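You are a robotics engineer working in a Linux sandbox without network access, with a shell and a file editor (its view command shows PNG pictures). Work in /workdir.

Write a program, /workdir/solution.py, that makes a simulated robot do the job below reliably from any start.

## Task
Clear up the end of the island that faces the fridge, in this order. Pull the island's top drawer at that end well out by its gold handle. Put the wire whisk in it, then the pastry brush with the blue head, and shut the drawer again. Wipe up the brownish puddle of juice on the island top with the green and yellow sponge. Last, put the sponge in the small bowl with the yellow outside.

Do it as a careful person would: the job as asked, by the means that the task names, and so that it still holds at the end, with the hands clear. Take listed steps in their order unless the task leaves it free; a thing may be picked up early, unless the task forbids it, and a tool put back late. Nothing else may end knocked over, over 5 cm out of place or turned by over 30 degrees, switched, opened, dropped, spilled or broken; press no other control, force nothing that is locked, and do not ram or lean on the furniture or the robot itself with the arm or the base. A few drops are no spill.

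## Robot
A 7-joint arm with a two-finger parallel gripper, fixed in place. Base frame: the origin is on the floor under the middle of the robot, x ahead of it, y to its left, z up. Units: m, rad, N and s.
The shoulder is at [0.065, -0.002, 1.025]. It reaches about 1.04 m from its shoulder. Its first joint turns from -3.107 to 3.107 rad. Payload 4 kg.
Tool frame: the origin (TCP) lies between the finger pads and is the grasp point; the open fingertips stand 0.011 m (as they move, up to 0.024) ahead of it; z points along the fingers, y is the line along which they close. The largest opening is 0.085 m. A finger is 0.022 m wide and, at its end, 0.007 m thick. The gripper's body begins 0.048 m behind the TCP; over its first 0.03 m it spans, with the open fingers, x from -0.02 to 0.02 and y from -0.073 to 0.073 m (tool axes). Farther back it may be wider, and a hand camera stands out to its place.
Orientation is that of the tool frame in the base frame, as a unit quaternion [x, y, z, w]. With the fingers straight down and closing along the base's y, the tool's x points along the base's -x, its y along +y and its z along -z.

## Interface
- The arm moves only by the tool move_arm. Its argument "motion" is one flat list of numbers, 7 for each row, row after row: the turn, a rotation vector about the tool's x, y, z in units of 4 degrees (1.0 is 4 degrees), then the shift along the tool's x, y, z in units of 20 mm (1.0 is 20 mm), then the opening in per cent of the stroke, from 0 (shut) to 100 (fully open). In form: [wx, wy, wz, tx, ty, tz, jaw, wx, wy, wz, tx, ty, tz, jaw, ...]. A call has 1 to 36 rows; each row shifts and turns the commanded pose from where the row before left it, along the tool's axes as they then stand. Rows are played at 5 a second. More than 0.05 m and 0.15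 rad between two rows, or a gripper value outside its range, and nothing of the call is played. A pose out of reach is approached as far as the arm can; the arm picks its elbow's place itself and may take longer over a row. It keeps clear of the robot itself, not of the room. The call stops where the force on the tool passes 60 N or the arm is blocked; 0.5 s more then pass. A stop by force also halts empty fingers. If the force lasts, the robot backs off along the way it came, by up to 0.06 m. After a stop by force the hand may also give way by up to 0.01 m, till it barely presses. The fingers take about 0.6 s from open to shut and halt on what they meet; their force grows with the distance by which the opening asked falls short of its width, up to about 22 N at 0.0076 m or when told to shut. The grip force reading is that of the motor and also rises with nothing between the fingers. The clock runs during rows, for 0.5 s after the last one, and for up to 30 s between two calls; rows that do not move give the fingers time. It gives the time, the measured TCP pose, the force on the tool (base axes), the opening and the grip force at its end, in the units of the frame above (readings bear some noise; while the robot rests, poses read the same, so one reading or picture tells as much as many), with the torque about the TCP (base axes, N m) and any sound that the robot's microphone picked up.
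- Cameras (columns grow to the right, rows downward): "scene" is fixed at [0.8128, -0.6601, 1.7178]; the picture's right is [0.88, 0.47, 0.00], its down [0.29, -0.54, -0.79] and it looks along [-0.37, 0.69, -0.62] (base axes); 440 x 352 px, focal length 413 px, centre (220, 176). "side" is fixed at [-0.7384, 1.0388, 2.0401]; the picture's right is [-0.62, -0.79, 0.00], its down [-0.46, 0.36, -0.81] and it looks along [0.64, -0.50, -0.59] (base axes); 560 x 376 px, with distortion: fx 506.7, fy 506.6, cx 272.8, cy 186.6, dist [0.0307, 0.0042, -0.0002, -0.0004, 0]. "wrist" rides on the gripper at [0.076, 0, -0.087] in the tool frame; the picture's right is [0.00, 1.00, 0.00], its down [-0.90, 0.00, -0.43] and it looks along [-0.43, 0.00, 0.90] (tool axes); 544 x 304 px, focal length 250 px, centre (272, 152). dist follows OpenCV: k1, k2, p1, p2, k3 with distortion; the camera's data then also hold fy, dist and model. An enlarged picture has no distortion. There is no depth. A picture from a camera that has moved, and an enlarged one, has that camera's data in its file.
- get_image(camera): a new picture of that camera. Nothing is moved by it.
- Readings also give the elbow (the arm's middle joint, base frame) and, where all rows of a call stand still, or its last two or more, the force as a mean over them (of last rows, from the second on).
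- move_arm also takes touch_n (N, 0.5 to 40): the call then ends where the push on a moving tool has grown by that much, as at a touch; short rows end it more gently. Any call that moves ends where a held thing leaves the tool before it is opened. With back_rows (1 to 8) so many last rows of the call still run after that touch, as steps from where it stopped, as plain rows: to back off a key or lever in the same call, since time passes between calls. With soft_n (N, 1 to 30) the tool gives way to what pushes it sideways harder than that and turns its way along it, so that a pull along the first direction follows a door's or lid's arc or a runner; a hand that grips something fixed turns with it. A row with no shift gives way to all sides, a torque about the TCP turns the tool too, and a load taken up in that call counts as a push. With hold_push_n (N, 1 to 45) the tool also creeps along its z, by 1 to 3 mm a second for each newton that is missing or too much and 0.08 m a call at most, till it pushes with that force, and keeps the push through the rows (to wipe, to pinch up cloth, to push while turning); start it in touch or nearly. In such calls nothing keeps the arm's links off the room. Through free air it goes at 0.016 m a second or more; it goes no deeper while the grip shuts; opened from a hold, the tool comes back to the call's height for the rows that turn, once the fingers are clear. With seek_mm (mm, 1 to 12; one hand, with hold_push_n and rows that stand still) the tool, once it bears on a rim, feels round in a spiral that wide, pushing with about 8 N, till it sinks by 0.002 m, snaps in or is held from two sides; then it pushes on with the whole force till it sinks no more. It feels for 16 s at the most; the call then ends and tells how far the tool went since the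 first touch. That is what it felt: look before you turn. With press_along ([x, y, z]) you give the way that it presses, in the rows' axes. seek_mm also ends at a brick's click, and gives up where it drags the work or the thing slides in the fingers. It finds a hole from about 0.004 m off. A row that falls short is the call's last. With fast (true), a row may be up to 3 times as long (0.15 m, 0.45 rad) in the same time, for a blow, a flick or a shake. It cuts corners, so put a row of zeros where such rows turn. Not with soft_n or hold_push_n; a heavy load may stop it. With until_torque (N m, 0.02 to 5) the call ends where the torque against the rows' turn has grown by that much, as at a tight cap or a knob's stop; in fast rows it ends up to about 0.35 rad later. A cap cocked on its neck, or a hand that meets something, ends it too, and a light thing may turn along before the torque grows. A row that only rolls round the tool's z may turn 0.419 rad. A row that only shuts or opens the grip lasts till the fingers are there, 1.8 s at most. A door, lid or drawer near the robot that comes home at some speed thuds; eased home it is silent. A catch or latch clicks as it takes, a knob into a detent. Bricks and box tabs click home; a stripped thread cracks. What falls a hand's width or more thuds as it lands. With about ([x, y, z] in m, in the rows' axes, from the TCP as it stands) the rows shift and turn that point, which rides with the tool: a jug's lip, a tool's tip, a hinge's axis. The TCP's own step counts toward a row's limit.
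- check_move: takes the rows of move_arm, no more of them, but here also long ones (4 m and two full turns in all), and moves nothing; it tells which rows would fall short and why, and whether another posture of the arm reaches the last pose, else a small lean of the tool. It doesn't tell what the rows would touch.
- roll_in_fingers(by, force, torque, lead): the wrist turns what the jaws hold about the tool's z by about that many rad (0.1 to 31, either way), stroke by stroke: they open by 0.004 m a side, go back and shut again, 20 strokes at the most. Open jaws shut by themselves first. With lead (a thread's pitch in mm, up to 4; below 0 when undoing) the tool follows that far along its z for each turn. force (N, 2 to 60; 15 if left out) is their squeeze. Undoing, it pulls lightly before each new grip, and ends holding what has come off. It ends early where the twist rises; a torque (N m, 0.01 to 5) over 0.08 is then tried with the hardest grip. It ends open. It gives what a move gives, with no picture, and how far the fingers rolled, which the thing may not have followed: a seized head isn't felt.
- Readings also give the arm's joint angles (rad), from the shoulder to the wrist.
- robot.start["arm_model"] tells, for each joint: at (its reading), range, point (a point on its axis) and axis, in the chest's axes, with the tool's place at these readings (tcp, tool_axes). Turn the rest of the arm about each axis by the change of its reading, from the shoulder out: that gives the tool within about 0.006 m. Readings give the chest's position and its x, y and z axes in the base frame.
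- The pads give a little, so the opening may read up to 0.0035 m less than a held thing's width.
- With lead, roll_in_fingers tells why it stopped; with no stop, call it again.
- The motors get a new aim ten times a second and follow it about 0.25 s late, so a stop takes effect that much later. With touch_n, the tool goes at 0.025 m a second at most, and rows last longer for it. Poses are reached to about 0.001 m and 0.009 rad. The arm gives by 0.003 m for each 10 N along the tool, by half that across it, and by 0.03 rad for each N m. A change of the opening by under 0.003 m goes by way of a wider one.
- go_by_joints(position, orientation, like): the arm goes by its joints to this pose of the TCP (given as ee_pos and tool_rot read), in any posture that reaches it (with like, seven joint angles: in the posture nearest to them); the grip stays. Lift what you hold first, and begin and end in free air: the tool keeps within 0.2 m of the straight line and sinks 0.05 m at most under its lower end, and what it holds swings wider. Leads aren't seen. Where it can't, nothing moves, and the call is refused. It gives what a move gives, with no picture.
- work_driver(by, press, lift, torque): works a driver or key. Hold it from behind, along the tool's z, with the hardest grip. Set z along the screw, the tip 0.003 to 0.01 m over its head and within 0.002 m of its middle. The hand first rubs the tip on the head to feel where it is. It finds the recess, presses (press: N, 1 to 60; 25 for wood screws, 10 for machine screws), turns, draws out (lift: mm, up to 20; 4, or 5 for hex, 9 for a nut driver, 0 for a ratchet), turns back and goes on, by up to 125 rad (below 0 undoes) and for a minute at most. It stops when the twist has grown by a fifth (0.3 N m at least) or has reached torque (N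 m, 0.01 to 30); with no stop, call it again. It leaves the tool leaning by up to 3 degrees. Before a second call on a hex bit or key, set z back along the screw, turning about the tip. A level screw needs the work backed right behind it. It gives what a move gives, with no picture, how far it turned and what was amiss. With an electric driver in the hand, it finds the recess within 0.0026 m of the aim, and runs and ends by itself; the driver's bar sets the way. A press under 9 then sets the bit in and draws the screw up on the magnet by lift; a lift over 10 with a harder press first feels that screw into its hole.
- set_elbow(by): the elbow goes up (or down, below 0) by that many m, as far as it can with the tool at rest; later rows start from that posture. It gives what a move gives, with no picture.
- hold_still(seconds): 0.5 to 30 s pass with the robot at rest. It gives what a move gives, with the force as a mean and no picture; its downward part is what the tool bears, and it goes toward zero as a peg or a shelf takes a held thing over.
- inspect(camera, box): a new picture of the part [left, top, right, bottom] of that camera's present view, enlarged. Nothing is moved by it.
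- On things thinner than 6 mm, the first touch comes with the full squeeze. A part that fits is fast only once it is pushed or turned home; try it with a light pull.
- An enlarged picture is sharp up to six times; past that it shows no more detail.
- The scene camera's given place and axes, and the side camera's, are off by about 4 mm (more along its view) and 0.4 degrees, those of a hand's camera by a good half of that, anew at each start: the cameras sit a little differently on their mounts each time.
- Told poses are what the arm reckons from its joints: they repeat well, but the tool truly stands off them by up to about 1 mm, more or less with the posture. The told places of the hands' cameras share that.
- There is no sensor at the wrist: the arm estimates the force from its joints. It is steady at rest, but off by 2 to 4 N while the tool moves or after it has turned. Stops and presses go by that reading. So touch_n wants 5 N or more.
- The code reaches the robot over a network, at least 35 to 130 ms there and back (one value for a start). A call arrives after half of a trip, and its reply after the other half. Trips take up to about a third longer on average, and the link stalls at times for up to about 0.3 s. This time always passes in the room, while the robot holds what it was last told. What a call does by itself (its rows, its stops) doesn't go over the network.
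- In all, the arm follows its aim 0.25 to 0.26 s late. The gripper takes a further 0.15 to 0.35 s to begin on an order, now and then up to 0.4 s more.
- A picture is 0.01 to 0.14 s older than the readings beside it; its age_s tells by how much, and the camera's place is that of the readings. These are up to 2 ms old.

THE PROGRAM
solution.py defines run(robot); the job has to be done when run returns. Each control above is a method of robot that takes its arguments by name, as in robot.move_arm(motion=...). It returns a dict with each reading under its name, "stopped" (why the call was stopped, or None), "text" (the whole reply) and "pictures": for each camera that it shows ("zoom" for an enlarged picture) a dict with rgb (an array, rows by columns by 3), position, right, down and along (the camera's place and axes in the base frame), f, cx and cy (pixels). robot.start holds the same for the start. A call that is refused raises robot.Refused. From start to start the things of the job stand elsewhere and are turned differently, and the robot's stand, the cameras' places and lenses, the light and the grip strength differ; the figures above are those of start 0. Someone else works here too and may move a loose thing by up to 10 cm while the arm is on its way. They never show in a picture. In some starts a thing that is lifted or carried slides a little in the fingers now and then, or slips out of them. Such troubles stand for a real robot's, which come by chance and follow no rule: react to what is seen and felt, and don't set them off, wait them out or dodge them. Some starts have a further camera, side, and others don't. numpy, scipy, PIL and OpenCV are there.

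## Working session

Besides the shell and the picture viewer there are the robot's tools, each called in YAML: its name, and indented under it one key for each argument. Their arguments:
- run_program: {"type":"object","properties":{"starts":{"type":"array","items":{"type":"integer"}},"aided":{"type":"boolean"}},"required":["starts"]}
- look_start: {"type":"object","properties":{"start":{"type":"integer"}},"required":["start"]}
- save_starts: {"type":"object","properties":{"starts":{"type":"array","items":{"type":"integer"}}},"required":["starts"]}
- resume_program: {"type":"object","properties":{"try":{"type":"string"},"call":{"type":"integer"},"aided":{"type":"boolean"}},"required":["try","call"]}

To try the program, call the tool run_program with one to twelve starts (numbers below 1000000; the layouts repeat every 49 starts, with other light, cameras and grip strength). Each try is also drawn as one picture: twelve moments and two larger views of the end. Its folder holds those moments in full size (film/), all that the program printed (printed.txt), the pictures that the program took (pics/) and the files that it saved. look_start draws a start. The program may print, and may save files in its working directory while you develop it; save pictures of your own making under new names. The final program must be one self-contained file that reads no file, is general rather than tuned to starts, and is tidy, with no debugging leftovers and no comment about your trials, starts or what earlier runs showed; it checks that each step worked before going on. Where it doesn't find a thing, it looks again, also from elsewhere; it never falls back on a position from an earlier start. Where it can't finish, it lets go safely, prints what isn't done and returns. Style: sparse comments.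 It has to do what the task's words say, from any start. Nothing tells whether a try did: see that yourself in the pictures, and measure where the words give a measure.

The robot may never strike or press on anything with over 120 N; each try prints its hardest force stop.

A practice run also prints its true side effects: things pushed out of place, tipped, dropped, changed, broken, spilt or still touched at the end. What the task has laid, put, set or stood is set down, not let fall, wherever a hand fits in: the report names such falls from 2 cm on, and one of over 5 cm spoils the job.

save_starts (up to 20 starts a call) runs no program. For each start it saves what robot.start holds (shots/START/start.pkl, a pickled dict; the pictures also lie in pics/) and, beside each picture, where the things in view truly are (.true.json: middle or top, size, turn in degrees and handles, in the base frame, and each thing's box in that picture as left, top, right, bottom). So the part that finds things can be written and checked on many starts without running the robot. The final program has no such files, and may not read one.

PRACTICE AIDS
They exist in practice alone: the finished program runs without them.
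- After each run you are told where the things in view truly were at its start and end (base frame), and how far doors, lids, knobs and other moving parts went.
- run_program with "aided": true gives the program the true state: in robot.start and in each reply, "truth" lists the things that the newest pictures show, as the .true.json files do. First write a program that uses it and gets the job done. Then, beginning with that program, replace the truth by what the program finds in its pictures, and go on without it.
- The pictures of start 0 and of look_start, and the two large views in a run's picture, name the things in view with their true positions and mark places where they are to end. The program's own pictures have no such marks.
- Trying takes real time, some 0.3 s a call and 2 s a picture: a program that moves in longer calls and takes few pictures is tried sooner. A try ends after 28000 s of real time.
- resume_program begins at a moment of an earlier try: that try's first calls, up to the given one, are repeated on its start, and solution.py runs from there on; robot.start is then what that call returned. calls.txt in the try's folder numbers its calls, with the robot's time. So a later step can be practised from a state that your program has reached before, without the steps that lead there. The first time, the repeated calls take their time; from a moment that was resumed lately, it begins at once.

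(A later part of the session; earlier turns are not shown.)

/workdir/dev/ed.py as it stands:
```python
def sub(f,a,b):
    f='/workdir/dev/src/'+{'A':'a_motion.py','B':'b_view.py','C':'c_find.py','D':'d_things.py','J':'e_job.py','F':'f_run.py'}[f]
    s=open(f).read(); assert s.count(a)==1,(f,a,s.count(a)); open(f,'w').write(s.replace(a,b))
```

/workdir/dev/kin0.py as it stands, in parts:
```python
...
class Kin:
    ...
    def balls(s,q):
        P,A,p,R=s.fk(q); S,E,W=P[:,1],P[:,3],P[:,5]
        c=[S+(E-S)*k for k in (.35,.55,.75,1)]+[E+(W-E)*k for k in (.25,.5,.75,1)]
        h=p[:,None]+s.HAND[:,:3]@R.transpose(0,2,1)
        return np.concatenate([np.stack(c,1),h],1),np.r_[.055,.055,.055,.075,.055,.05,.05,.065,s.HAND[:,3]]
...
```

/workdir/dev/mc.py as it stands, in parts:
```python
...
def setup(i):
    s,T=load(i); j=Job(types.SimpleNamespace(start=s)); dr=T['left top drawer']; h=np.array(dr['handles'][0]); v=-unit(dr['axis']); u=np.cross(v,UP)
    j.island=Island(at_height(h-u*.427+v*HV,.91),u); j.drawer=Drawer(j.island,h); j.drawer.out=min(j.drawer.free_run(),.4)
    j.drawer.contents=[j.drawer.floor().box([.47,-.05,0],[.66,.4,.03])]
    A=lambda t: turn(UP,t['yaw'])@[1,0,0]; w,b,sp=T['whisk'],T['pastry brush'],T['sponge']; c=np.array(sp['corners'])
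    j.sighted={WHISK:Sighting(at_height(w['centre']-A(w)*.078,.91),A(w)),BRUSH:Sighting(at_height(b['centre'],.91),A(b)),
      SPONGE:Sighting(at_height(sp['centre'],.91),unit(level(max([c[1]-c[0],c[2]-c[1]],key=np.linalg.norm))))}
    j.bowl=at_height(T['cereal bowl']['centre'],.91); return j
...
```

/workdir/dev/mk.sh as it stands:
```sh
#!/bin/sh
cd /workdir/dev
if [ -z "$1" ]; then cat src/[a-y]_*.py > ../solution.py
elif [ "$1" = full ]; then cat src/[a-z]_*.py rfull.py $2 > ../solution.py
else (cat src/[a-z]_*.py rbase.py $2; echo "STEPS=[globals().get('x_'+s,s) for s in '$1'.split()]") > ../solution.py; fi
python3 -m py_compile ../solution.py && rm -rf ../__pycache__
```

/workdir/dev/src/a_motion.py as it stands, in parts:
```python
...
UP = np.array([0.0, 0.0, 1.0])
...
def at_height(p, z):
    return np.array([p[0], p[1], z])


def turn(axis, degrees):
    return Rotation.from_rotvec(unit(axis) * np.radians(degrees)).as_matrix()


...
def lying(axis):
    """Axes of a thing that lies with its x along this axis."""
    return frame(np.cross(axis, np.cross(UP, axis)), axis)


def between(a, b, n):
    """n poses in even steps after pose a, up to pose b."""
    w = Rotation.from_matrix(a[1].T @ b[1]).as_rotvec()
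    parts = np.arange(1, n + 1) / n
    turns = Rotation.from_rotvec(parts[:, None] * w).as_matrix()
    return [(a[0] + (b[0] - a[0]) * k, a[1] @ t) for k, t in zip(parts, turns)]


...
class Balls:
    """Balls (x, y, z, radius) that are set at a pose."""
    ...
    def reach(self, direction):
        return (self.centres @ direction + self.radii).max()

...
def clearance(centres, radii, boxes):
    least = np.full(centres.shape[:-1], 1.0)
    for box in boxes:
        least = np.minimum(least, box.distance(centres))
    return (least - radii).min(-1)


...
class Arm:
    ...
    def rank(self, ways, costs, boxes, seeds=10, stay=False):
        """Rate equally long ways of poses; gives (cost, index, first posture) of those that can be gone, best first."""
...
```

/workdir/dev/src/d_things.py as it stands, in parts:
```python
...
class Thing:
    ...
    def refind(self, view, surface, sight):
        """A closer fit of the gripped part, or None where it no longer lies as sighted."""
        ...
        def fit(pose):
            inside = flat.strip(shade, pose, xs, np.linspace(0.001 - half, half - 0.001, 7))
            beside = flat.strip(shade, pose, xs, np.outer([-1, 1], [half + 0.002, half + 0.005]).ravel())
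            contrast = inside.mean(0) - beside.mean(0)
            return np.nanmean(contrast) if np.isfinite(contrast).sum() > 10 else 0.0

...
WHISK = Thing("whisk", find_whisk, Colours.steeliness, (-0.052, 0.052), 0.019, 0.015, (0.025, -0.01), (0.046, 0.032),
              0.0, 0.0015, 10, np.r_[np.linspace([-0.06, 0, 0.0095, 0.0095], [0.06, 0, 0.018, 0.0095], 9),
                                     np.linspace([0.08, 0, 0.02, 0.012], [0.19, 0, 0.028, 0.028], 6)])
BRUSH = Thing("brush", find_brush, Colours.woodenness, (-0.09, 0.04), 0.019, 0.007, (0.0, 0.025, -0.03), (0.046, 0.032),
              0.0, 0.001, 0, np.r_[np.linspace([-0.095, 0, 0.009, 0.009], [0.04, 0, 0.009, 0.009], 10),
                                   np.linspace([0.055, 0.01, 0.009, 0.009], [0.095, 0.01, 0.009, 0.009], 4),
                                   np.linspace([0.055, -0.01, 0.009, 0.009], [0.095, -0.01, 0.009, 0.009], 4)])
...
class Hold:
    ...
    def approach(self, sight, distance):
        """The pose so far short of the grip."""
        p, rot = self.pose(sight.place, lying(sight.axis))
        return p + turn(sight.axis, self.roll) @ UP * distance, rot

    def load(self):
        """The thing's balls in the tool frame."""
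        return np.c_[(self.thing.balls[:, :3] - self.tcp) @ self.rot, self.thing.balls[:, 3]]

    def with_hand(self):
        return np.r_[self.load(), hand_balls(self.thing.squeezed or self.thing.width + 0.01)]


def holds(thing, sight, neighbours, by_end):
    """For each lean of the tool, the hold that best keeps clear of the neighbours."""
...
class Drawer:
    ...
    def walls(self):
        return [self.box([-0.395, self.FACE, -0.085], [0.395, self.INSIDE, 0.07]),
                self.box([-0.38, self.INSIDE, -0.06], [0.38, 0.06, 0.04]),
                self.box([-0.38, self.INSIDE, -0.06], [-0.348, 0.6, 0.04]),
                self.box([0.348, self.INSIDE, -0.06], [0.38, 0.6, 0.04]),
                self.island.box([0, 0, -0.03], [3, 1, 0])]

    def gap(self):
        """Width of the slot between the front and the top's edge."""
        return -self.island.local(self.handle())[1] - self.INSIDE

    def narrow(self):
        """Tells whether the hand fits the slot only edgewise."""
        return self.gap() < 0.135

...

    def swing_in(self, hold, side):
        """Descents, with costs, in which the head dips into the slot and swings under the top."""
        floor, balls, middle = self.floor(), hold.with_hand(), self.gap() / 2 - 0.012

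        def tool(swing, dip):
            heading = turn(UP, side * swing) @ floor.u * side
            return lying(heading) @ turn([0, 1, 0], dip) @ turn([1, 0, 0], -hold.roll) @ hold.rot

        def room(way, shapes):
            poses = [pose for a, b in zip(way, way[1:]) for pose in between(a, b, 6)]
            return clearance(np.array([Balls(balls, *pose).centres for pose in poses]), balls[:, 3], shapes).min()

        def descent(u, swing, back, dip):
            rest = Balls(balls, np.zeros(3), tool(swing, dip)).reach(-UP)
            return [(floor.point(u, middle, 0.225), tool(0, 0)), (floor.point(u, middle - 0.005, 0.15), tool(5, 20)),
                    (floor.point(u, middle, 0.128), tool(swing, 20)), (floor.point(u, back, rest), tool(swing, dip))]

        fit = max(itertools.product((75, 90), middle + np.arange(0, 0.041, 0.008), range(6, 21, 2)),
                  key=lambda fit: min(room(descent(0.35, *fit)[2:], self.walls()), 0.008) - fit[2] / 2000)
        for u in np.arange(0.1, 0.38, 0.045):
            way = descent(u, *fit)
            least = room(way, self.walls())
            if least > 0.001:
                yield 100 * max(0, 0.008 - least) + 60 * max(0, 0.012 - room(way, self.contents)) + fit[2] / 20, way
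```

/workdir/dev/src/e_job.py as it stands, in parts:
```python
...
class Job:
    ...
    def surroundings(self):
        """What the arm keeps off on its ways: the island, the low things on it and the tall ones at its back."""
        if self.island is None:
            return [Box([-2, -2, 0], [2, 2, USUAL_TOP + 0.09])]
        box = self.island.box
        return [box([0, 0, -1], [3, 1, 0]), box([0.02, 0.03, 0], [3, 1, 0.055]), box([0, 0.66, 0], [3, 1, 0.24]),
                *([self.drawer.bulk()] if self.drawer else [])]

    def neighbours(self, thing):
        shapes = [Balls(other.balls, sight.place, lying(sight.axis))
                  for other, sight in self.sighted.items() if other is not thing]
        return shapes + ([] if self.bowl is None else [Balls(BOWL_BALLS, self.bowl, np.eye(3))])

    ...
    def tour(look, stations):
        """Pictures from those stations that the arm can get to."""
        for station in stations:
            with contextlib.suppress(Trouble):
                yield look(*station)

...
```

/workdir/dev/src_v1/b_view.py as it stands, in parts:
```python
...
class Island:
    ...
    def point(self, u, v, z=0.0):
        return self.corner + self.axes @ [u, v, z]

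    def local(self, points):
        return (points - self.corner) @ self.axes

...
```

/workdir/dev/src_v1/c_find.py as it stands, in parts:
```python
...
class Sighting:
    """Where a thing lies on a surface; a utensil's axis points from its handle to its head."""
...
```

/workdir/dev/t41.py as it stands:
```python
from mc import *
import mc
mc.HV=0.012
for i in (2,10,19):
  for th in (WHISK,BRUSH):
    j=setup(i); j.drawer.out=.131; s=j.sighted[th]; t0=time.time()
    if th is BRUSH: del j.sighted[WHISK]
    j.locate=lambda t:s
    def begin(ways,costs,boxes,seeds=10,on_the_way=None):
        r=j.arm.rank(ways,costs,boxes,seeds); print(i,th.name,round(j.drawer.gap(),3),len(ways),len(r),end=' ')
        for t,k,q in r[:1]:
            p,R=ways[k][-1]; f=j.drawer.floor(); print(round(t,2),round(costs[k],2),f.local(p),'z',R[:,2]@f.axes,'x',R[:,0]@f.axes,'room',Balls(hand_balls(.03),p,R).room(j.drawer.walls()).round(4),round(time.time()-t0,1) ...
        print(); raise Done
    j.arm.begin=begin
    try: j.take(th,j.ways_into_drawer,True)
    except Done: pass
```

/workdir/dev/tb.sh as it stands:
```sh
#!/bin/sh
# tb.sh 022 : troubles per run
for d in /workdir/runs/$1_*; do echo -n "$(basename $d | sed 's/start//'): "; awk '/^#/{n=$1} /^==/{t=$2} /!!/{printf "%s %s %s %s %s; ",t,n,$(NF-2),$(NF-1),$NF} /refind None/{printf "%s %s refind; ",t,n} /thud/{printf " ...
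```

View /workdir/dev/v.png

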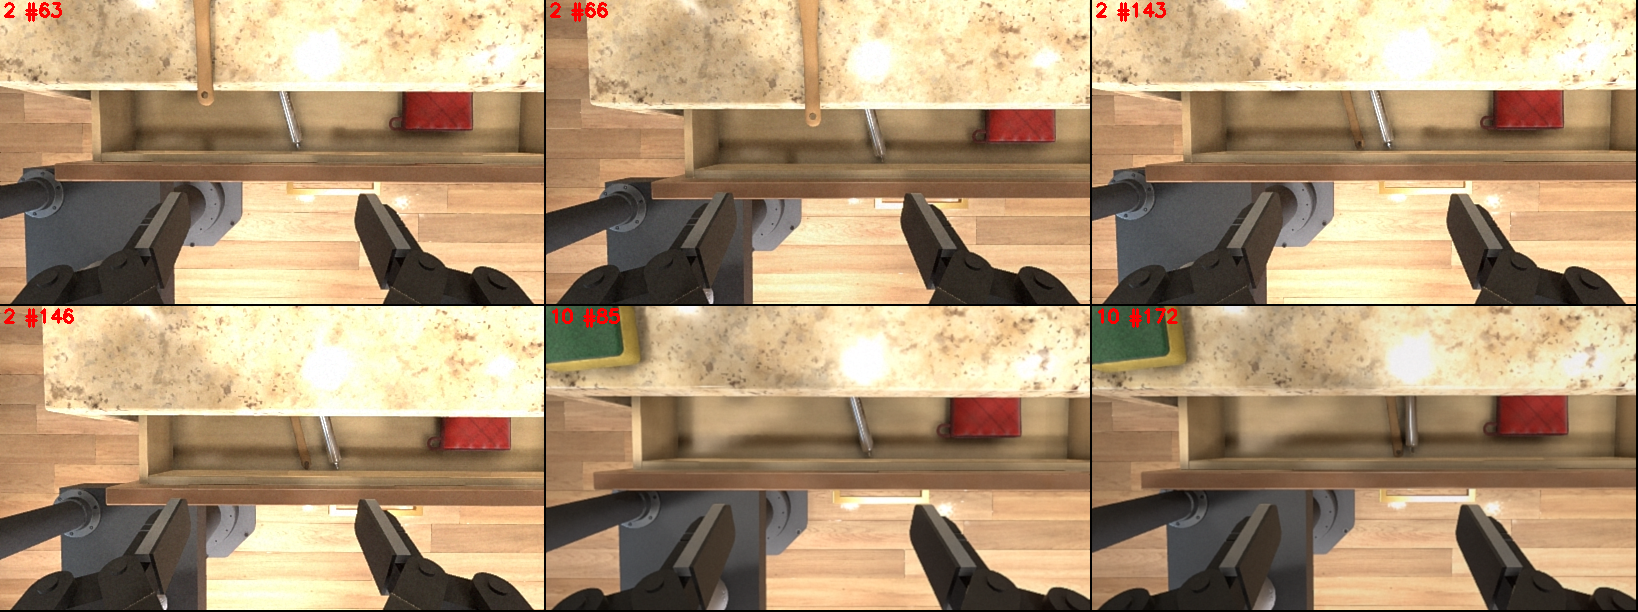

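```bash
cd /workdir/dev; python3 - <<'E'
from ed import sub
sub('A','''    def room(self, shapes, shift=(0, 0, 0)):
        """Least distance to the shapes while the balls are moved by shift."""
        steps = np.linspace(0, 1, int(np.linalg.norm(shift) / 0.015) + 1)[:, None, None]
        return clearance(self.centres + steps * np.asarray(shift), self.radii, shapes).min()
''','''    def room(self, shapes, shift=(0, 0, 0)):
        """Least distance to the shapes while the balls are moved by shift."""
        steps = np.linspace(0, 1, int(np.linalg.norm(shift) / 0.015) + 1)[:, None, None]
        return clearance(self.centres + steps * np.asarray(shift), self.radii, shapes).min()


def room_along(balls, way, shapes):
    """Least distance to the shapes while the balls are carried through the poses."""
    poses = [pose for a, b in zip(way, way[1:]) for pose in between(a, b, 6)]
    return clearance(np.array([Balls(balls, *pose).centres for pose in poses]), balls[:, 3], shapes).min()
''')
sub('D','''        def room(way, shapes):
            poses = [pose for a, b in zip(way, way[1:]) for pose in between(a, b, 6)]
            return clearance(np.array([Balls(balls, *pose).centres for pose in poses]), balls[:, 3], shapes).min()

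''','')
sub('D','''            rest = Balls(balls, np.zeros(3), tool(swing, dip)).reach(-UP)
            return [(floor.point(u, middle, 0.225), tool(0, 0)), (floor.point(u, middle - 0.005, 0.15), tool(5, 20)),
                    (floor.point(u, middle, 0.128), tool(swing, 20)), (floor.point(u, back, rest), tool(swing, dip))]
''','''            rest = Balls(balls, np.zeros(3), tool(swing, dip - 2)).reach(-UP)
            return [(floor.point(u, middle, 0.225), tool(0, 0)), (floor.point(u, middle - 0.005, 0.15), tool(5, 20)),
                    (floor.point(u, middle, 0.128), tool(swing, 20)), (floor.point(u, back, rest), tool(swing, dip))]
''')
sub('D','''range(6, 21, 2)),
                  key=lambda fit: min(room(descent(0.35, *fit)[2:], self.walls()), 0.008) - fit[2] / 2000)
''','''range(8, 23, 2)),
                  key=lambda fit: min(room_along(balls, descent(0.35, *fit)[2:], self.walls()), 0.008) - fit[2] / 2000)
''')
sub('D','''            least = room(way, self.walls())
            if least > 0.001:
                yield 100 * max(0, 0.008 - least) + 60 * max(0, 0.012 - room(way, self.contents)) + fit[2] / 20, way
''','''            room = room_along(balls, way, self.walls())
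            if room > 0.001:
                yield 100 * max(0, 0.008 - room) + 30 * (way[-1][0][2] - floor.top), way
''')
sub('D','''                cost = 30 * max(0, 0.02 - room) + 60 * max(0, 0.012 - Balls(balls, down, rot).room(self.contents))
                cost += lane + (0.4 * (lean > 0) if thing is BRUSH else 0.4 * (lean == 0 and gap < 0.2) + u)
                yield cost, [(gate + rise * UP, rot), (gate, rot), (down, rot)]
''','''                cost = lane + (0.4 * (lean > 0) if thing is BRUSH else 0.4 * (lean == 0 and gap < 0.2) + u)
                yield cost + 30 * max(0, 0.02 - room), [(gate + rise * UP, rot), (gate, rot), (down, rot)]
''')
sub('J','''        for side in (1, -1):
            descents = (drawer.swing_in if drawer.narrow() else drawer.sink_in)(hold, side)
''','''        balls, others = hold.with_hand(), drawer.contents + self.neighbours(hold.thing)
        for side in (1, -1):
            descents = [(cost + 60 * max(0, 0.012 - room_along(balls, descent, others)), descent)
                        for cost, descent in (drawer.swing_in if drawer.narrow() else drawer.sink_in)(hold, side)]
''')
sub('J','''        centres = np.array([Balls(load, *pose).centres for a, b in zip(way, way[1:]) for pose in between(a, b, 5)])
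        rise = next((z for z in (0, 0.016, 0.035) if clearance(centres + UP * z, load[:, 3], neighbours).min() > 0.011),
                    0.055)
        return [(p + UP * rise, rot) for p, rot in way], rise
''','''        for rise in (0, 0.016, 0.035, 0.055):
            raised = [(p + UP * rise, rot) for p, rot in way]
            if room_along(load, raised, neighbours) > 0.011:
                break
        return raised, rise
''')
sub('J','''        for view in self.tour(self.look_into_drawer, ((0.25, 0.5), (0.18, 0.75), (0.45, 0.5), (0.3, 0.25))):
            sight = thing.find(view, self.drawer.floor())
''','''        """Of a thing that reaches under the top, only the handle shows, near where it left the hand."""
        floor, last = self.drawer.floor(), self.sighted.get(thing)
        guesses = [Sighting(at_height(last.place, floor.top) + aside * floor.u, last.axis)
                   for aside in (0, 0.015, -0.015, 0.03, -0.03) if last and self.drawer.narrow()]
        for view in self.tour(self.look_into_drawer, ((0.25, 0.5), (0.18, 0.75), (0.45, 0.5), (0.3, 0.25))):
            handles = filter(None, (thing.refind(view, floor, guess) for guess in guesses))
            sight = thing.find(view, floor) or next(handles, None)
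''')
sub('J','self.island.local(last.place)[1] < 0 and','self.island.local(last.place)[1] < 0.04 * self.drawer.narrow() and')
E
python3 t41.py;  python3 - <<'E'
from mc import *
import mc
mc.HV=.012
j=setup(19); del j.sighted[WHISK]; s=j.sighted[BRUSH]; j.drawer.out=.131
O=list(holds(BRUSH,s,j.neighbours(BRUSH),True)); st=[[h.approach(s,.08),h.approach(s,0)] for h in O]
for t,k,q in j.arm.rank(st,[h.cost for h in O],j.surroundings(),6)[:16]:
    h=O[k]; print(round(t,2),round(h.cost,2),h.roll,h.rot[0,2].round(2),h.rot[0,0].round(),len(list(j.drawer.swing_in(h,1))),q)
E
```

```text
2 whisk 0.095 90 24 4.64 4.13 [0.28  0.059 0.086] z [ 0.054  0.201 -0.978] x [0.253 0.945 0.208] room 0.0081 6.1
2 brush 0.095 84 49 3.38 2.57 [0.19  0.043 0.055] z [-0.071  0.266 -0.961] x [ 0.249 -0.929 -0.276] room 0.0043 5.7
10 whisk 0.095 70 14 5.19 3.85 [0.28  0.059 0.085] z [-0.063  0.234 -0.97 ] x [-0.251  0.937  0.242] room 0.0101 5.7
10 brush 0.095 84 40 3.0 2.49 [0.325 0.043 0.055] z [-0.071  0.266 -0.961] x [ 0.249 -0.929 -0.276] room 0.0043 5.7
19 whisk 0.095 110 57 4.18 3.67 [0.325 0.051 0.089] z [ 0.045  0.168 -0.985] x [0.255 0.951 0.174] room 0.0118 6.7
19 brush 0.095 0 0 
0.92 0.4 0 0.0 -1.0 0 [ 0.504  0.615 -1.571  1.772  0.625  1.408  1.786]
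1.07 0.68 0 -0.24 -1.0 0 [ 0.657  0.535 -1.123  1.597  0.286  1.46   2.166]
1.38 0.8 0 0.0 1.0 0 [ 0.543  0.406 -1.292  1.774  0.408  1.274 -1.1  ]
1.5 0.95 -14 0.0 -1.0 0 [ 1.064  0.454 -0.909  1.594  0.46   1.506  1.93 ]
1.64 1.23 -14 -0.24 -1.0 0 [ 1.091  0.555 -0.763  1.421  0.297  1.651  2.082]
1.7 0.96 0 -0.47 -1.0 0 [ 1.153  0.49  -0.221  1.444 -0.137  1.643  2.627]
1.73 1.23 14 -0.24 -1.0 0 [ 0.458  0.357 -0.927  1.739 -0.049  1.278  2.658]
1.77 1.38 0 -0.24 1.0 0 [ 0.884  0.386 -0.689  1.605  0.082  1.419 -0.741]
1.79 1.35 14 0.0 1.0 0 [ 0.439  0.094 -0.839  1.93  -0.176  1.051 -0.355]
1.88 1.07 -14 0.24 1.0 0 [ 0.983  0.44  -1.198  1.762  0.705  1.459 -1.487]
1.88 1.35 -14 0.0 1.0 0 [ 0.985  0.513 -1.067  1.592  0.53   1.546 -1.291]
2.07 1.66 0 -0.47 1.0 0 [ 1.055  0.509 -0.378  1.44  -0.084  1.635 -0.579]
2.16 1.51 14 -0.47 -1.0 0 [ 0.395  1.005 -1.634  1.547  0.463  1.63   2.026]
2.18 1.58 28 -0.24 -1.0 0 [-0.002  0.877 -1.696  1.846  0.383  1.234  2.285]
2.22 1.3 28 0.0 -1.0 0 [-0.207  0.749 -1.838  2.051  0.443  0.981  2.208]
2.27 0.52 0 0.24 1.0 0 [ 0.798  0.067 -0.889  1.952  0.278  1.    -0.977]
```

```bash
cd /workdir/dev; python3 - <<'E'
s=open('src/d_things.py').read()
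a=s.index('    def swing_in')
s=s[:a]+'''    def swing_in(self, hold, side):
        """Descents, with costs, in which the head dips into the slot and swings under the top."""
        floor, walls, balls, middle = self.floor(), self.walls(), hold.with_hand(), self.gap() / 2 - 0.012

        def tool(swing, dip, roll=0):
            heading = turn(UP, side * swing) @ floor.u * side
            return lying(heading) @ turn([0, 1, 0], dip) @ turn([1, 0, 0], side * roll - hold.roll) @ hold.rot

        def descent(u, back, swing, dip, roll):
            rest = Balls(balls, np.zeros(3), tool(swing, dip - 2, roll)).reach(-UP)
            way = [(floor.point(u, middle, 0.225), tool(0, 0)), (floor.point(u, middle - 0.005, 0.15), tool(5, 20)),
                   (floor.point(u, (middle + back) / 2, 0.128), tool(swing, 20, roll)),
                   (floor.point(u, back, rest), tool(swing, dip, roll))]
            room = room_along(balls, way, walls)
            return 200 * max(0, 0.007 - room) + 30 * rest, room, way

        first = np.array([middle + 0.01, 75, 18, 0])
        fit = optimize.minimize(lambda x: descent(0.35, *x)[0], first, method="Nelder-Mead", options={
            "initial_simplex": first + np.eye(5, 4) * [0.015, -15, 6, 15], "maxfev": 60}).x
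        for u in np.arange(0.1, 0.38, 0.045):
            cost, room, way = descent(u, *fit)
            if room > 0.002 and way[-1][0][2] < floor.top + 0.11:
                yield cost, way
'''
open('src/d_things.py','w').write(s)
E
python3 t41.py
```

```text
2 whisk 0.095 80 11 4.43 3.2 [0.28  0.048 0.082] z [ 0.072  0.19  -0.979] x [0.369 0.907 0.204] room 0.007 5.6
2 brush 0.095 84 52 3.33 2.39 [0.235 0.042 0.062] z [ 0.092  0.269 -0.959] x [ 0.241 -0.94  -0.241] room 0.0074 4.7
10 whisk 0.095 70 13 4.79 3.25 [0.19  0.048 0.066] z [-0.221  0.335 -0.916] x [-0.246 -0.928 -0.28 ] room 0.0072 5.0
10 brush 0.095 84 42 2.83 2.21 [0.28  0.055 0.072] z [-0.124  0.391 -0.912] x [-0.246  0.878  0.41 ] room 0.007 5.0
19 whisk 0.095 90 41 4.15 3.64 [0.325 0.048 0.082] z [ 0.072  0.19  -0.979] x [0.369 0.907 0.204] room 0.007 5.5
19 brush 0.095 0 0 
```

```bash
cd /workdir/dev; python3 - <<'E'
from ed import sub
sub('J','''            plans = [(options[k], starts[k] + way, options[k].cost + cost)
                     for _, k, _ in ranked[:12] for way, cost in onward(sight, options[k])]
''','''            offers = ([(options[k], starts[k] + way, options[k].cost + cost) for way, cost in onward(sight, options[k])]
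                      for _, k, _ in ranked)
            plans = sum(itertools.islice(filter(None, offers), 12), [])
''')
E
python3 t41.py; ./mk.sh full
```

```text
2 whisk 0.095 120 25 4.43 3.2 [0.28  0.048 0.082] z [ 0.072  0.19  -0.979] x [0.369 0.907 0.204] room 0.007 7.9
2 brush 0.095 144 75 3.33 2.39 [0.235 0.042 0.062] z [ 0.092  0.269 -0.959] x [ 0.241 -0.94  -0.241] room 0.0074 12.0
10 whisk 0.095 120 33 4.64 3.89 [0.1   0.046 0.105] z [-0.16  -0.123 -0.98 ] x [-0.157 -0.976  0.148] room 0.0068 8.8
10 brush 0.095 144 74 2.83 2.21 [0.28  0.055 0.072] z [-0.124  0.391 -0.912] x [-0.246  0.878  0.41 ] room 0.007 14.5
19 whisk 0.095 120 49 4.15 3.64 [0.325 0.048 0.082] z [ 0.072  0.19  -0.979] x [0.369 0.907 0.204] room 0.007 7.3
19 brush 0.095 115 14 5.64 3.6 [0.28  0.049 0.082] z [ 0.059  0.202 -0.978] x [0.341 0.916 0.21 ] room 0.007 19.4
```

run_program:
  starts: [51,59,68,100,108,117]
  aided: true

```text
start 51: the program ran to its end; ended at 285 s after 125 calls; force stops 0; side effects: pastry brush was let fall 2 cm into its place; picture: runs/032_start51/film.png
truly, at the start (base frame, m): left top drawer middle [0.468, 0.554, 0.766], slid to 0.0 (shut 0.0, open 0.46); whisk middle [0.136, 0.741, 0.937], turned 71.0 degrees; pastry brush middle [0.291, 0.414, 0.916], turned 92.0 degrees; sponge middle [0.154, 0.508, 0.926]; cereal bowl middle [0.392, 0.76, 0.944], turned -173.0 degrees
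truly, at the end (base frame, m): left top drawer middle [0.468, 0.554, 0.766], slid to 0.0 (shut 0.0, open 0.46); whisk middle [0.367, 0.536, 0.767], turned 104.0 degrees; pastry brush middle [0.296, 0.5, 0.748], turned 103.0 degrees; sponge middle [0.396, 0.763, 0.951]; cereal bowl middle [0.392, 0.76, 0.944], turned -173.0 degrees; lemon middle [0.55, 0.92, 0.938], turned 0.0 degrees; kitchen scale middle [0.67, 0.77, 0.919], turned 0.0 degrees; kitchen scale tare button middle [0.725, 0.684, 0.929], slid to -0.0 (shut 0.0, open 0.002); water jug middle [0.47, 1.05, 1.015], turned -60.0 degrees; serving bowl middle [0.22, 1.05, 0.96], turned 0.0 degrees; apple middle [0.187, 1.041, 0.955], turned 0.0 degrees
truly, parts that move: left top drawer slides from 0 (shut) to 460 (open) mm: 0 at the start, 0 to 132.5 on the way, 0 at the end; kitchen scale tare button slides from 0 (shut) to 2 (open) mm: -0 at the start, -0 to -0 on the way, -0 at the end; right pantry door turns from 0 (shut) to 105 (open) degrees: 0 at the start, 0 to 0 on the way, 0 at the end; left pantry door turns from 0 (shut) to 95 (open) degrees: 0 at the start, 0 to 0 on the way, 0 at the end; dial turns from 0 (shut) to 355 (open) degrees: 0 at the start, 0 to 0 on the way, 0 at the end
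14 21 25 21 10 24 10 All done.

start 59: the program ran to its end; ended at 335 s after 134 calls; force stops 0; side effects: whisk was let fall 3 cm into its place; picture: runs/032_start59/film.png
truly, at the start (base frame, m): left top drawer middle [0.368, 0.554, 0.766], slid to 0.0 (shut 0.0, open 0.46); whisk middle [0.003, 0.696, 0.937], turned 74.0 degrees; pastry brush middle [0.149, 0.457, 0.916], turned -178.0 degrees; sponge middle [0.025, 0.386, 0.926]; cereal bowl middle [0.18, 0.785, 0.944], turned -107.0 degrees
truly, at the end (base frame, m): left top drawer middle [0.368, 0.554, 0.766], slid to 0.0 (shut 0.0, open 0.46); whisk middle [0.214, 0.532, 0.769], turned 84.0 degrees; pastry brush middle [0.326, 0.486, 0.748], turned 102.0 degrees; sponge middle [0.18, 0.789, 0.951]; cereal bowl middle [0.18, 0.785, 0.944], turned -107.0 degrees; lemon middle [0.45, 0.92, 0.938], turned 0.0 degrees; apple middle [0.087, 1.041, 0.955], turned 0.0 degrees; serving bowl middle [0.12, 1.05, 0.96], turned 0.0 degrees; orange middle [0.153, 1.071, 0.956], turned 39.0 degrees; water jug middle [0.37, 1.05, 1.015], turned -60.0 degrees
truly, parts that move: left top drawer slides from 0 (shut) to 460 (open) mm: 0 at the start, 0 to 132.5 on the way, 0 at the end; kitchen scale tare button slides from 0 (shut) to 2 (open) mm: -0 at the start, -0 to -0 on the way, -0 at the end; right pantry door turns from 0 (shut) to 105 (open) degrees: 0 at the start, 0 to 0 on the way, 0 at the end; left pantry door turns from 0 (shut) to 95 (open) degrees: 0 at the start, 0 to 0 on the way, 0 at the end
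32 23 21 19 9 20 10 All done.

start 68: the program ran to its end; ended at 702 s after 243 calls; force stops 0; side effects: none; picture: runs/032_start68/film.png
truly, at the start (base frame, m): left top drawer middle [0.468, 0.554, 0.766], slid to 0.0 (shut 0.0, open 0.46); whisk middle [0.12, 0.77, 0.937], turned 90.0 degrees; pastry brush middle [0.132, 0.402, 0.916], turned 48.0 degrees; sponge middle [0.17, 0.56, 0.926]; cereal bowl middle [0.347, 0.792, 0.944], turned -116.0 degrees
truly, at the end (base frame, m): left top drawer middle [0.468, 0.554, 0.766], slid to 0.0 (shut 0.0, open 0.46); whisk middle [0.336, 0.526, 0.769], turned 72.0 degrees; pastry brush middle [0.226, 0.49, 0.748], turned 80.0 degrees; sponge middle [0.348, 0.794, 0.951]; cereal bowl middle [0.347, 0.792, 0.944], turned -116.0 degrees; lemon middle [0.55, 0.92, 0.938], turned 0.0 degrees; serving bowl middle [0.22, 1.05, 0.96], turned 0.0 degrees; apple middle [0.187, 1.041, 0.955], turned 0.0 degrees; water jug middle [0.47, 1.05, 1.015], turned -60.0 degrees; orange middle [0.253, 1.071, 0.956], turned 39.0 degrees; kitchen scale middle [0.67, 0.77, 0.919], turned 0.0 degrees
truly, parts that move: left top drawer slides from 0 (shut) to 460 (open) mm: 0 at the start, 0 to 132.5 on the way, 0 at the end; kitchen scale tare button slides from 0 (shut) to 2 (open) mm: -0 at the start, -0 to -0 on the way, -0 at the end; left pantry door turns from 0 (shut) to 95 (open) degrees: 0 at the start, 0 to 0 on the way, 0 at the end; right pantry door turns from 0 (shut) to 105 (open) degrees: 0 at the start, 0 to 0 on the way, 0 at the end; dial turns from 0 (shut) to 355 (open) degrees: 0 at the start, 0 to 0 on the way, 0 at the end
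15 21 22 148 9 18 10 All done.

start 100: the program ran to its end; ended at 259 s after 109 calls; force stops 0; side effects: pastry brush was let fall 2 cm into its place; picture: runs/032_start100/film.png
truly, at the start (base frame, m): left top drawer middle [0.468, 0.554, 0.766], slid to 0.0 (shut 0.0, open 0.46); whisk middle [0.136, 0.741, 0.937], turned 71.0 degrees; pastry brush middle [0.291, 0.414, 0.916], turned 92.0 degrees; sponge middle [0.154, 0.508, 0.926]; cereal bowl middle [0.392, 0.76, 0.944], turned -173.0 degrees
truly, at the end (base frame, m): left top drawer middle [0.468, 0.554, 0.766], slid to 0.0 (shut 0.0, open 0.46); whisk middle [0.362, 0.534, 0.767], turned 105.0 degrees; pastry brush middle [0.292, 0.493, 0.748], turned 105.0 degrees; sponge middle [0.394, 0.763, 0.951]; cereal bowl middle [0.392, 0.76, 0.944], turned -173.0 degrees; lemon middle [0.55, 0.92, 0.938], turned 0.0 degrees; kitchen scale middle [0.67, 0.77, 0.919], turned 0.0 degrees; water jug middle [0.47, 1.05, 1.015], turned -60.0 degrees; kitchen scale tare button middle [0.725, 0.684, 0.929], slid to -0.0 (shut 0.0, open 0.002); serving bowl middle [0.22, 1.05, 0.96], turned 0.0 degrees; apple middle [0.187, 1.041, 0.955], turned 0.0 degrees
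truly, parts that move: left top drawer slides from 0 (shut) to 460 (open) mm: 0 at the start, 0 to 132.5 on the way, 0 at the end; kitchen scale tare button slides from 0 (shut) to 2 (open) mm: -0 at the start, -0 to -0 on the way, -0 at the end; right pantry door turns from 0 (shut) to 105 (open) degrees: 0 at the start, 0 to 0 on the way, 0 at the end; left pantry door turns from 0 (shut) to 95 (open) degrees: 0 at the start, 0 to 0 on the way, 0 at the end; dial turns from 0 (shut) to 355 (open) degrees: 0 at the start, 0 to 0 on the way, 0 at the end
14 21 19 15 11 19 10 All done.

start 108: the program ran to its end; ended at 323 s after 140 calls; force stops 0; side effects: none; picture: runs/032_start108/film.png
truly, at the start (base frame, m): left top drawer middle [0.368, 0.554, 0.766], slid to 0.0 (shut 0.0, open 0.46); whisk middle [0.003, 0.696, 0.937], turned 74.0 degrees; pastry brush middle [0.149, 0.457, 0.916], turned -178.0 degrees; sponge middle [0.025, 0.386, 0.926]; cereal bowl middle [0.18, 0.785, 0.944], turned -107.0 degrees
truly, at the end (base frame, m): left top drawer middle [0.368, 0.554, 0.766], slid to 0.0 (shut 0.0, open 0.46); whisk middle [0.248, 0.531, 0.769], turned 88.0 degrees; pastry brush middle [0.39, 0.491, 0.748], turned 92.0 degrees; sponge middle [0.18, 0.79, 0.951]; cereal bowl middle [0.18, 0.785, 0.944], turned -107.0 degrees; apple middle [0.087, 1.041, 0.955], turned 0.0 degrees; serving bowl middle [0.12, 1.05, 0.96], turned 0.0 degrees; lemon middle [0.45, 0.92, 0.938], turned 0.0 degrees; orange middle [0.153, 1.071, 0.956], turned 39.0 degrees; water jug middle [0.37, 1.05, 1.015], turned -60.0 degrees
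truly, parts that move: left top drawer slides from 0 (shut) to 460 (open) mm: 0 at the start, 0 to 132.5 on the way, 0 at the end; kitchen scale tare button slides from 0 (shut) to 2 (open) mm: -0 at the start, -0 to -0 on the way, -0 at the end; right pantry door turns from 0 (shut) to 105 (open) degrees: 0 at the start, 0 to 0 on the way, 0 at the end; left pantry door turns from 0 (shut) to 95 (open) degrees: 0 at the start, 0 to 0 on the way, 0 at the end
26 21 22 21 11 30 9 All done.

start 117: the program ran to its end; ended at 882 s after 326 calls; force stops 0; side effects: pastry brush was let fall 2 cm into its place; picture: runs/032_start117/film.png
truly, at the start (base frame, m): left top drawer middle [0.468, 0.554, 0.766], slid to 0.0 (shut 0.0, open 0.46); whisk middle [0.12, 0.77, 0.937], turned 90.0 degrees; pastry brush middle [0.132, 0.402, 0.916], turned 48.0 degrees; sponge middle [0.17, 0.56, 0.926]; cereal bowl middle [0.347, 0.792, 0.944], turned -116.0 degrees
truly, at the end (base frame, m): left top drawer middle [0.468, 0.554, 0.766], slid to 0.0 (shut 0.0, open 0.46); whisk middle [0.341, 0.523, 0.769], turned 70.0 degrees; pastry brush middle [0.274, 0.493, 0.748], turned 76.0 degrees; sponge middle [0.348, 0.795, 0.951]; cereal bowl middle [0.347, 0.792, 0.944], turned -117.0 degrees; lemon middle [0.55, 0.92, 0.938], turned 0.0 degrees; serving bowl middle [0.22, 1.05, 0.96], turned 0.0 degrees; apple middle [0.187, 1.041, 0.955], turned 0.0 degrees; water jug middle [0.47, 1.05, 1.015], turned -60.0 degrees; orange middle [0.253, 1.071, 0.956], turned 39.0 degrees; kitchen scale middle [0.67, 0.77, 0.919], turned 0.0 degrees
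truly, parts that move: left top drawer slides from 0 (shut) to 460 (open) mm: 0 at the start, 0 to 132.5 on the way, 0 at the end; kitchen scale tare button slides from 0 (shut) to 2 (open) mm: -0 at the start, -0 to -0 on the way, -0 at the end; left pantry door turns from 0 (shut) to 95 (open) degrees: 0 at the start, 0 to 0 on the way, 0 at the end; right pantry door turns from 0 (shut) to 105 (open) degrees: 0 at the start, 0 to 0 on the way, 0 at the end
20 20 22 225 9 20 10 All done.
```

```bash
cd /workdir/dev; ls; ./tb.sh 032; wc -l src/*.py
```

```text
cal.pkl
common.py
data.py
e1.py
e2.py
e3.py
e4.py
e5.py
ed.py
kin0.py
lg.sh
lib0.py
m_scene.png
m_side.png
m_wrist.png
mc.py
mk.sh
mont.py
mos.py
p.out
pv.py
r1.py
rbase.py
rfull.py
src
src_v1
t10.py
t11.py
t12.py
t13.py
t14.py
t15.py
t16.py
t17.py
t18.py
t19.py
t2.py
t20.py
t21.py
t22.py
t23.py
t24.py
t25.py
t26.py
t27.py
t28.py
t29.py
t3.py
t30.py
t31.py
t32.py
t33.py
t34.py
t35.py
t36.py
t37.py
t38.py
t39.py
t4.py
t40.py
t41.py
t5.py
t6.py
t7.py
t8.py
t9.py
tab.py
tb.sh
tr.py
v.png
wv.py
x1.py
032_100: whisk #54 refind; whisk #54 refind; 
032_108: 
032_117: brush #166 not be gripped; brush #254 not be gripped; 
032_51: whisk #54 refind; whisk #54 refind; whisk #54 refind; whisk #54 refind; whisk #54 refind; whisk #57 refind; whisk #57 refind; whisk #57 refind; whisk #57 refind; whisk #57 refind; 
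032_59: 
032_68: brush #135 not be gripped; 
  336 src/a_motion.py
  243 src/b_view.py
  253 src/c_find.py
  213 src/d_things.py
  534 src/e_job.py
   23 src/f_run.py
   34 src/z_devlog.py
 1636 total
```

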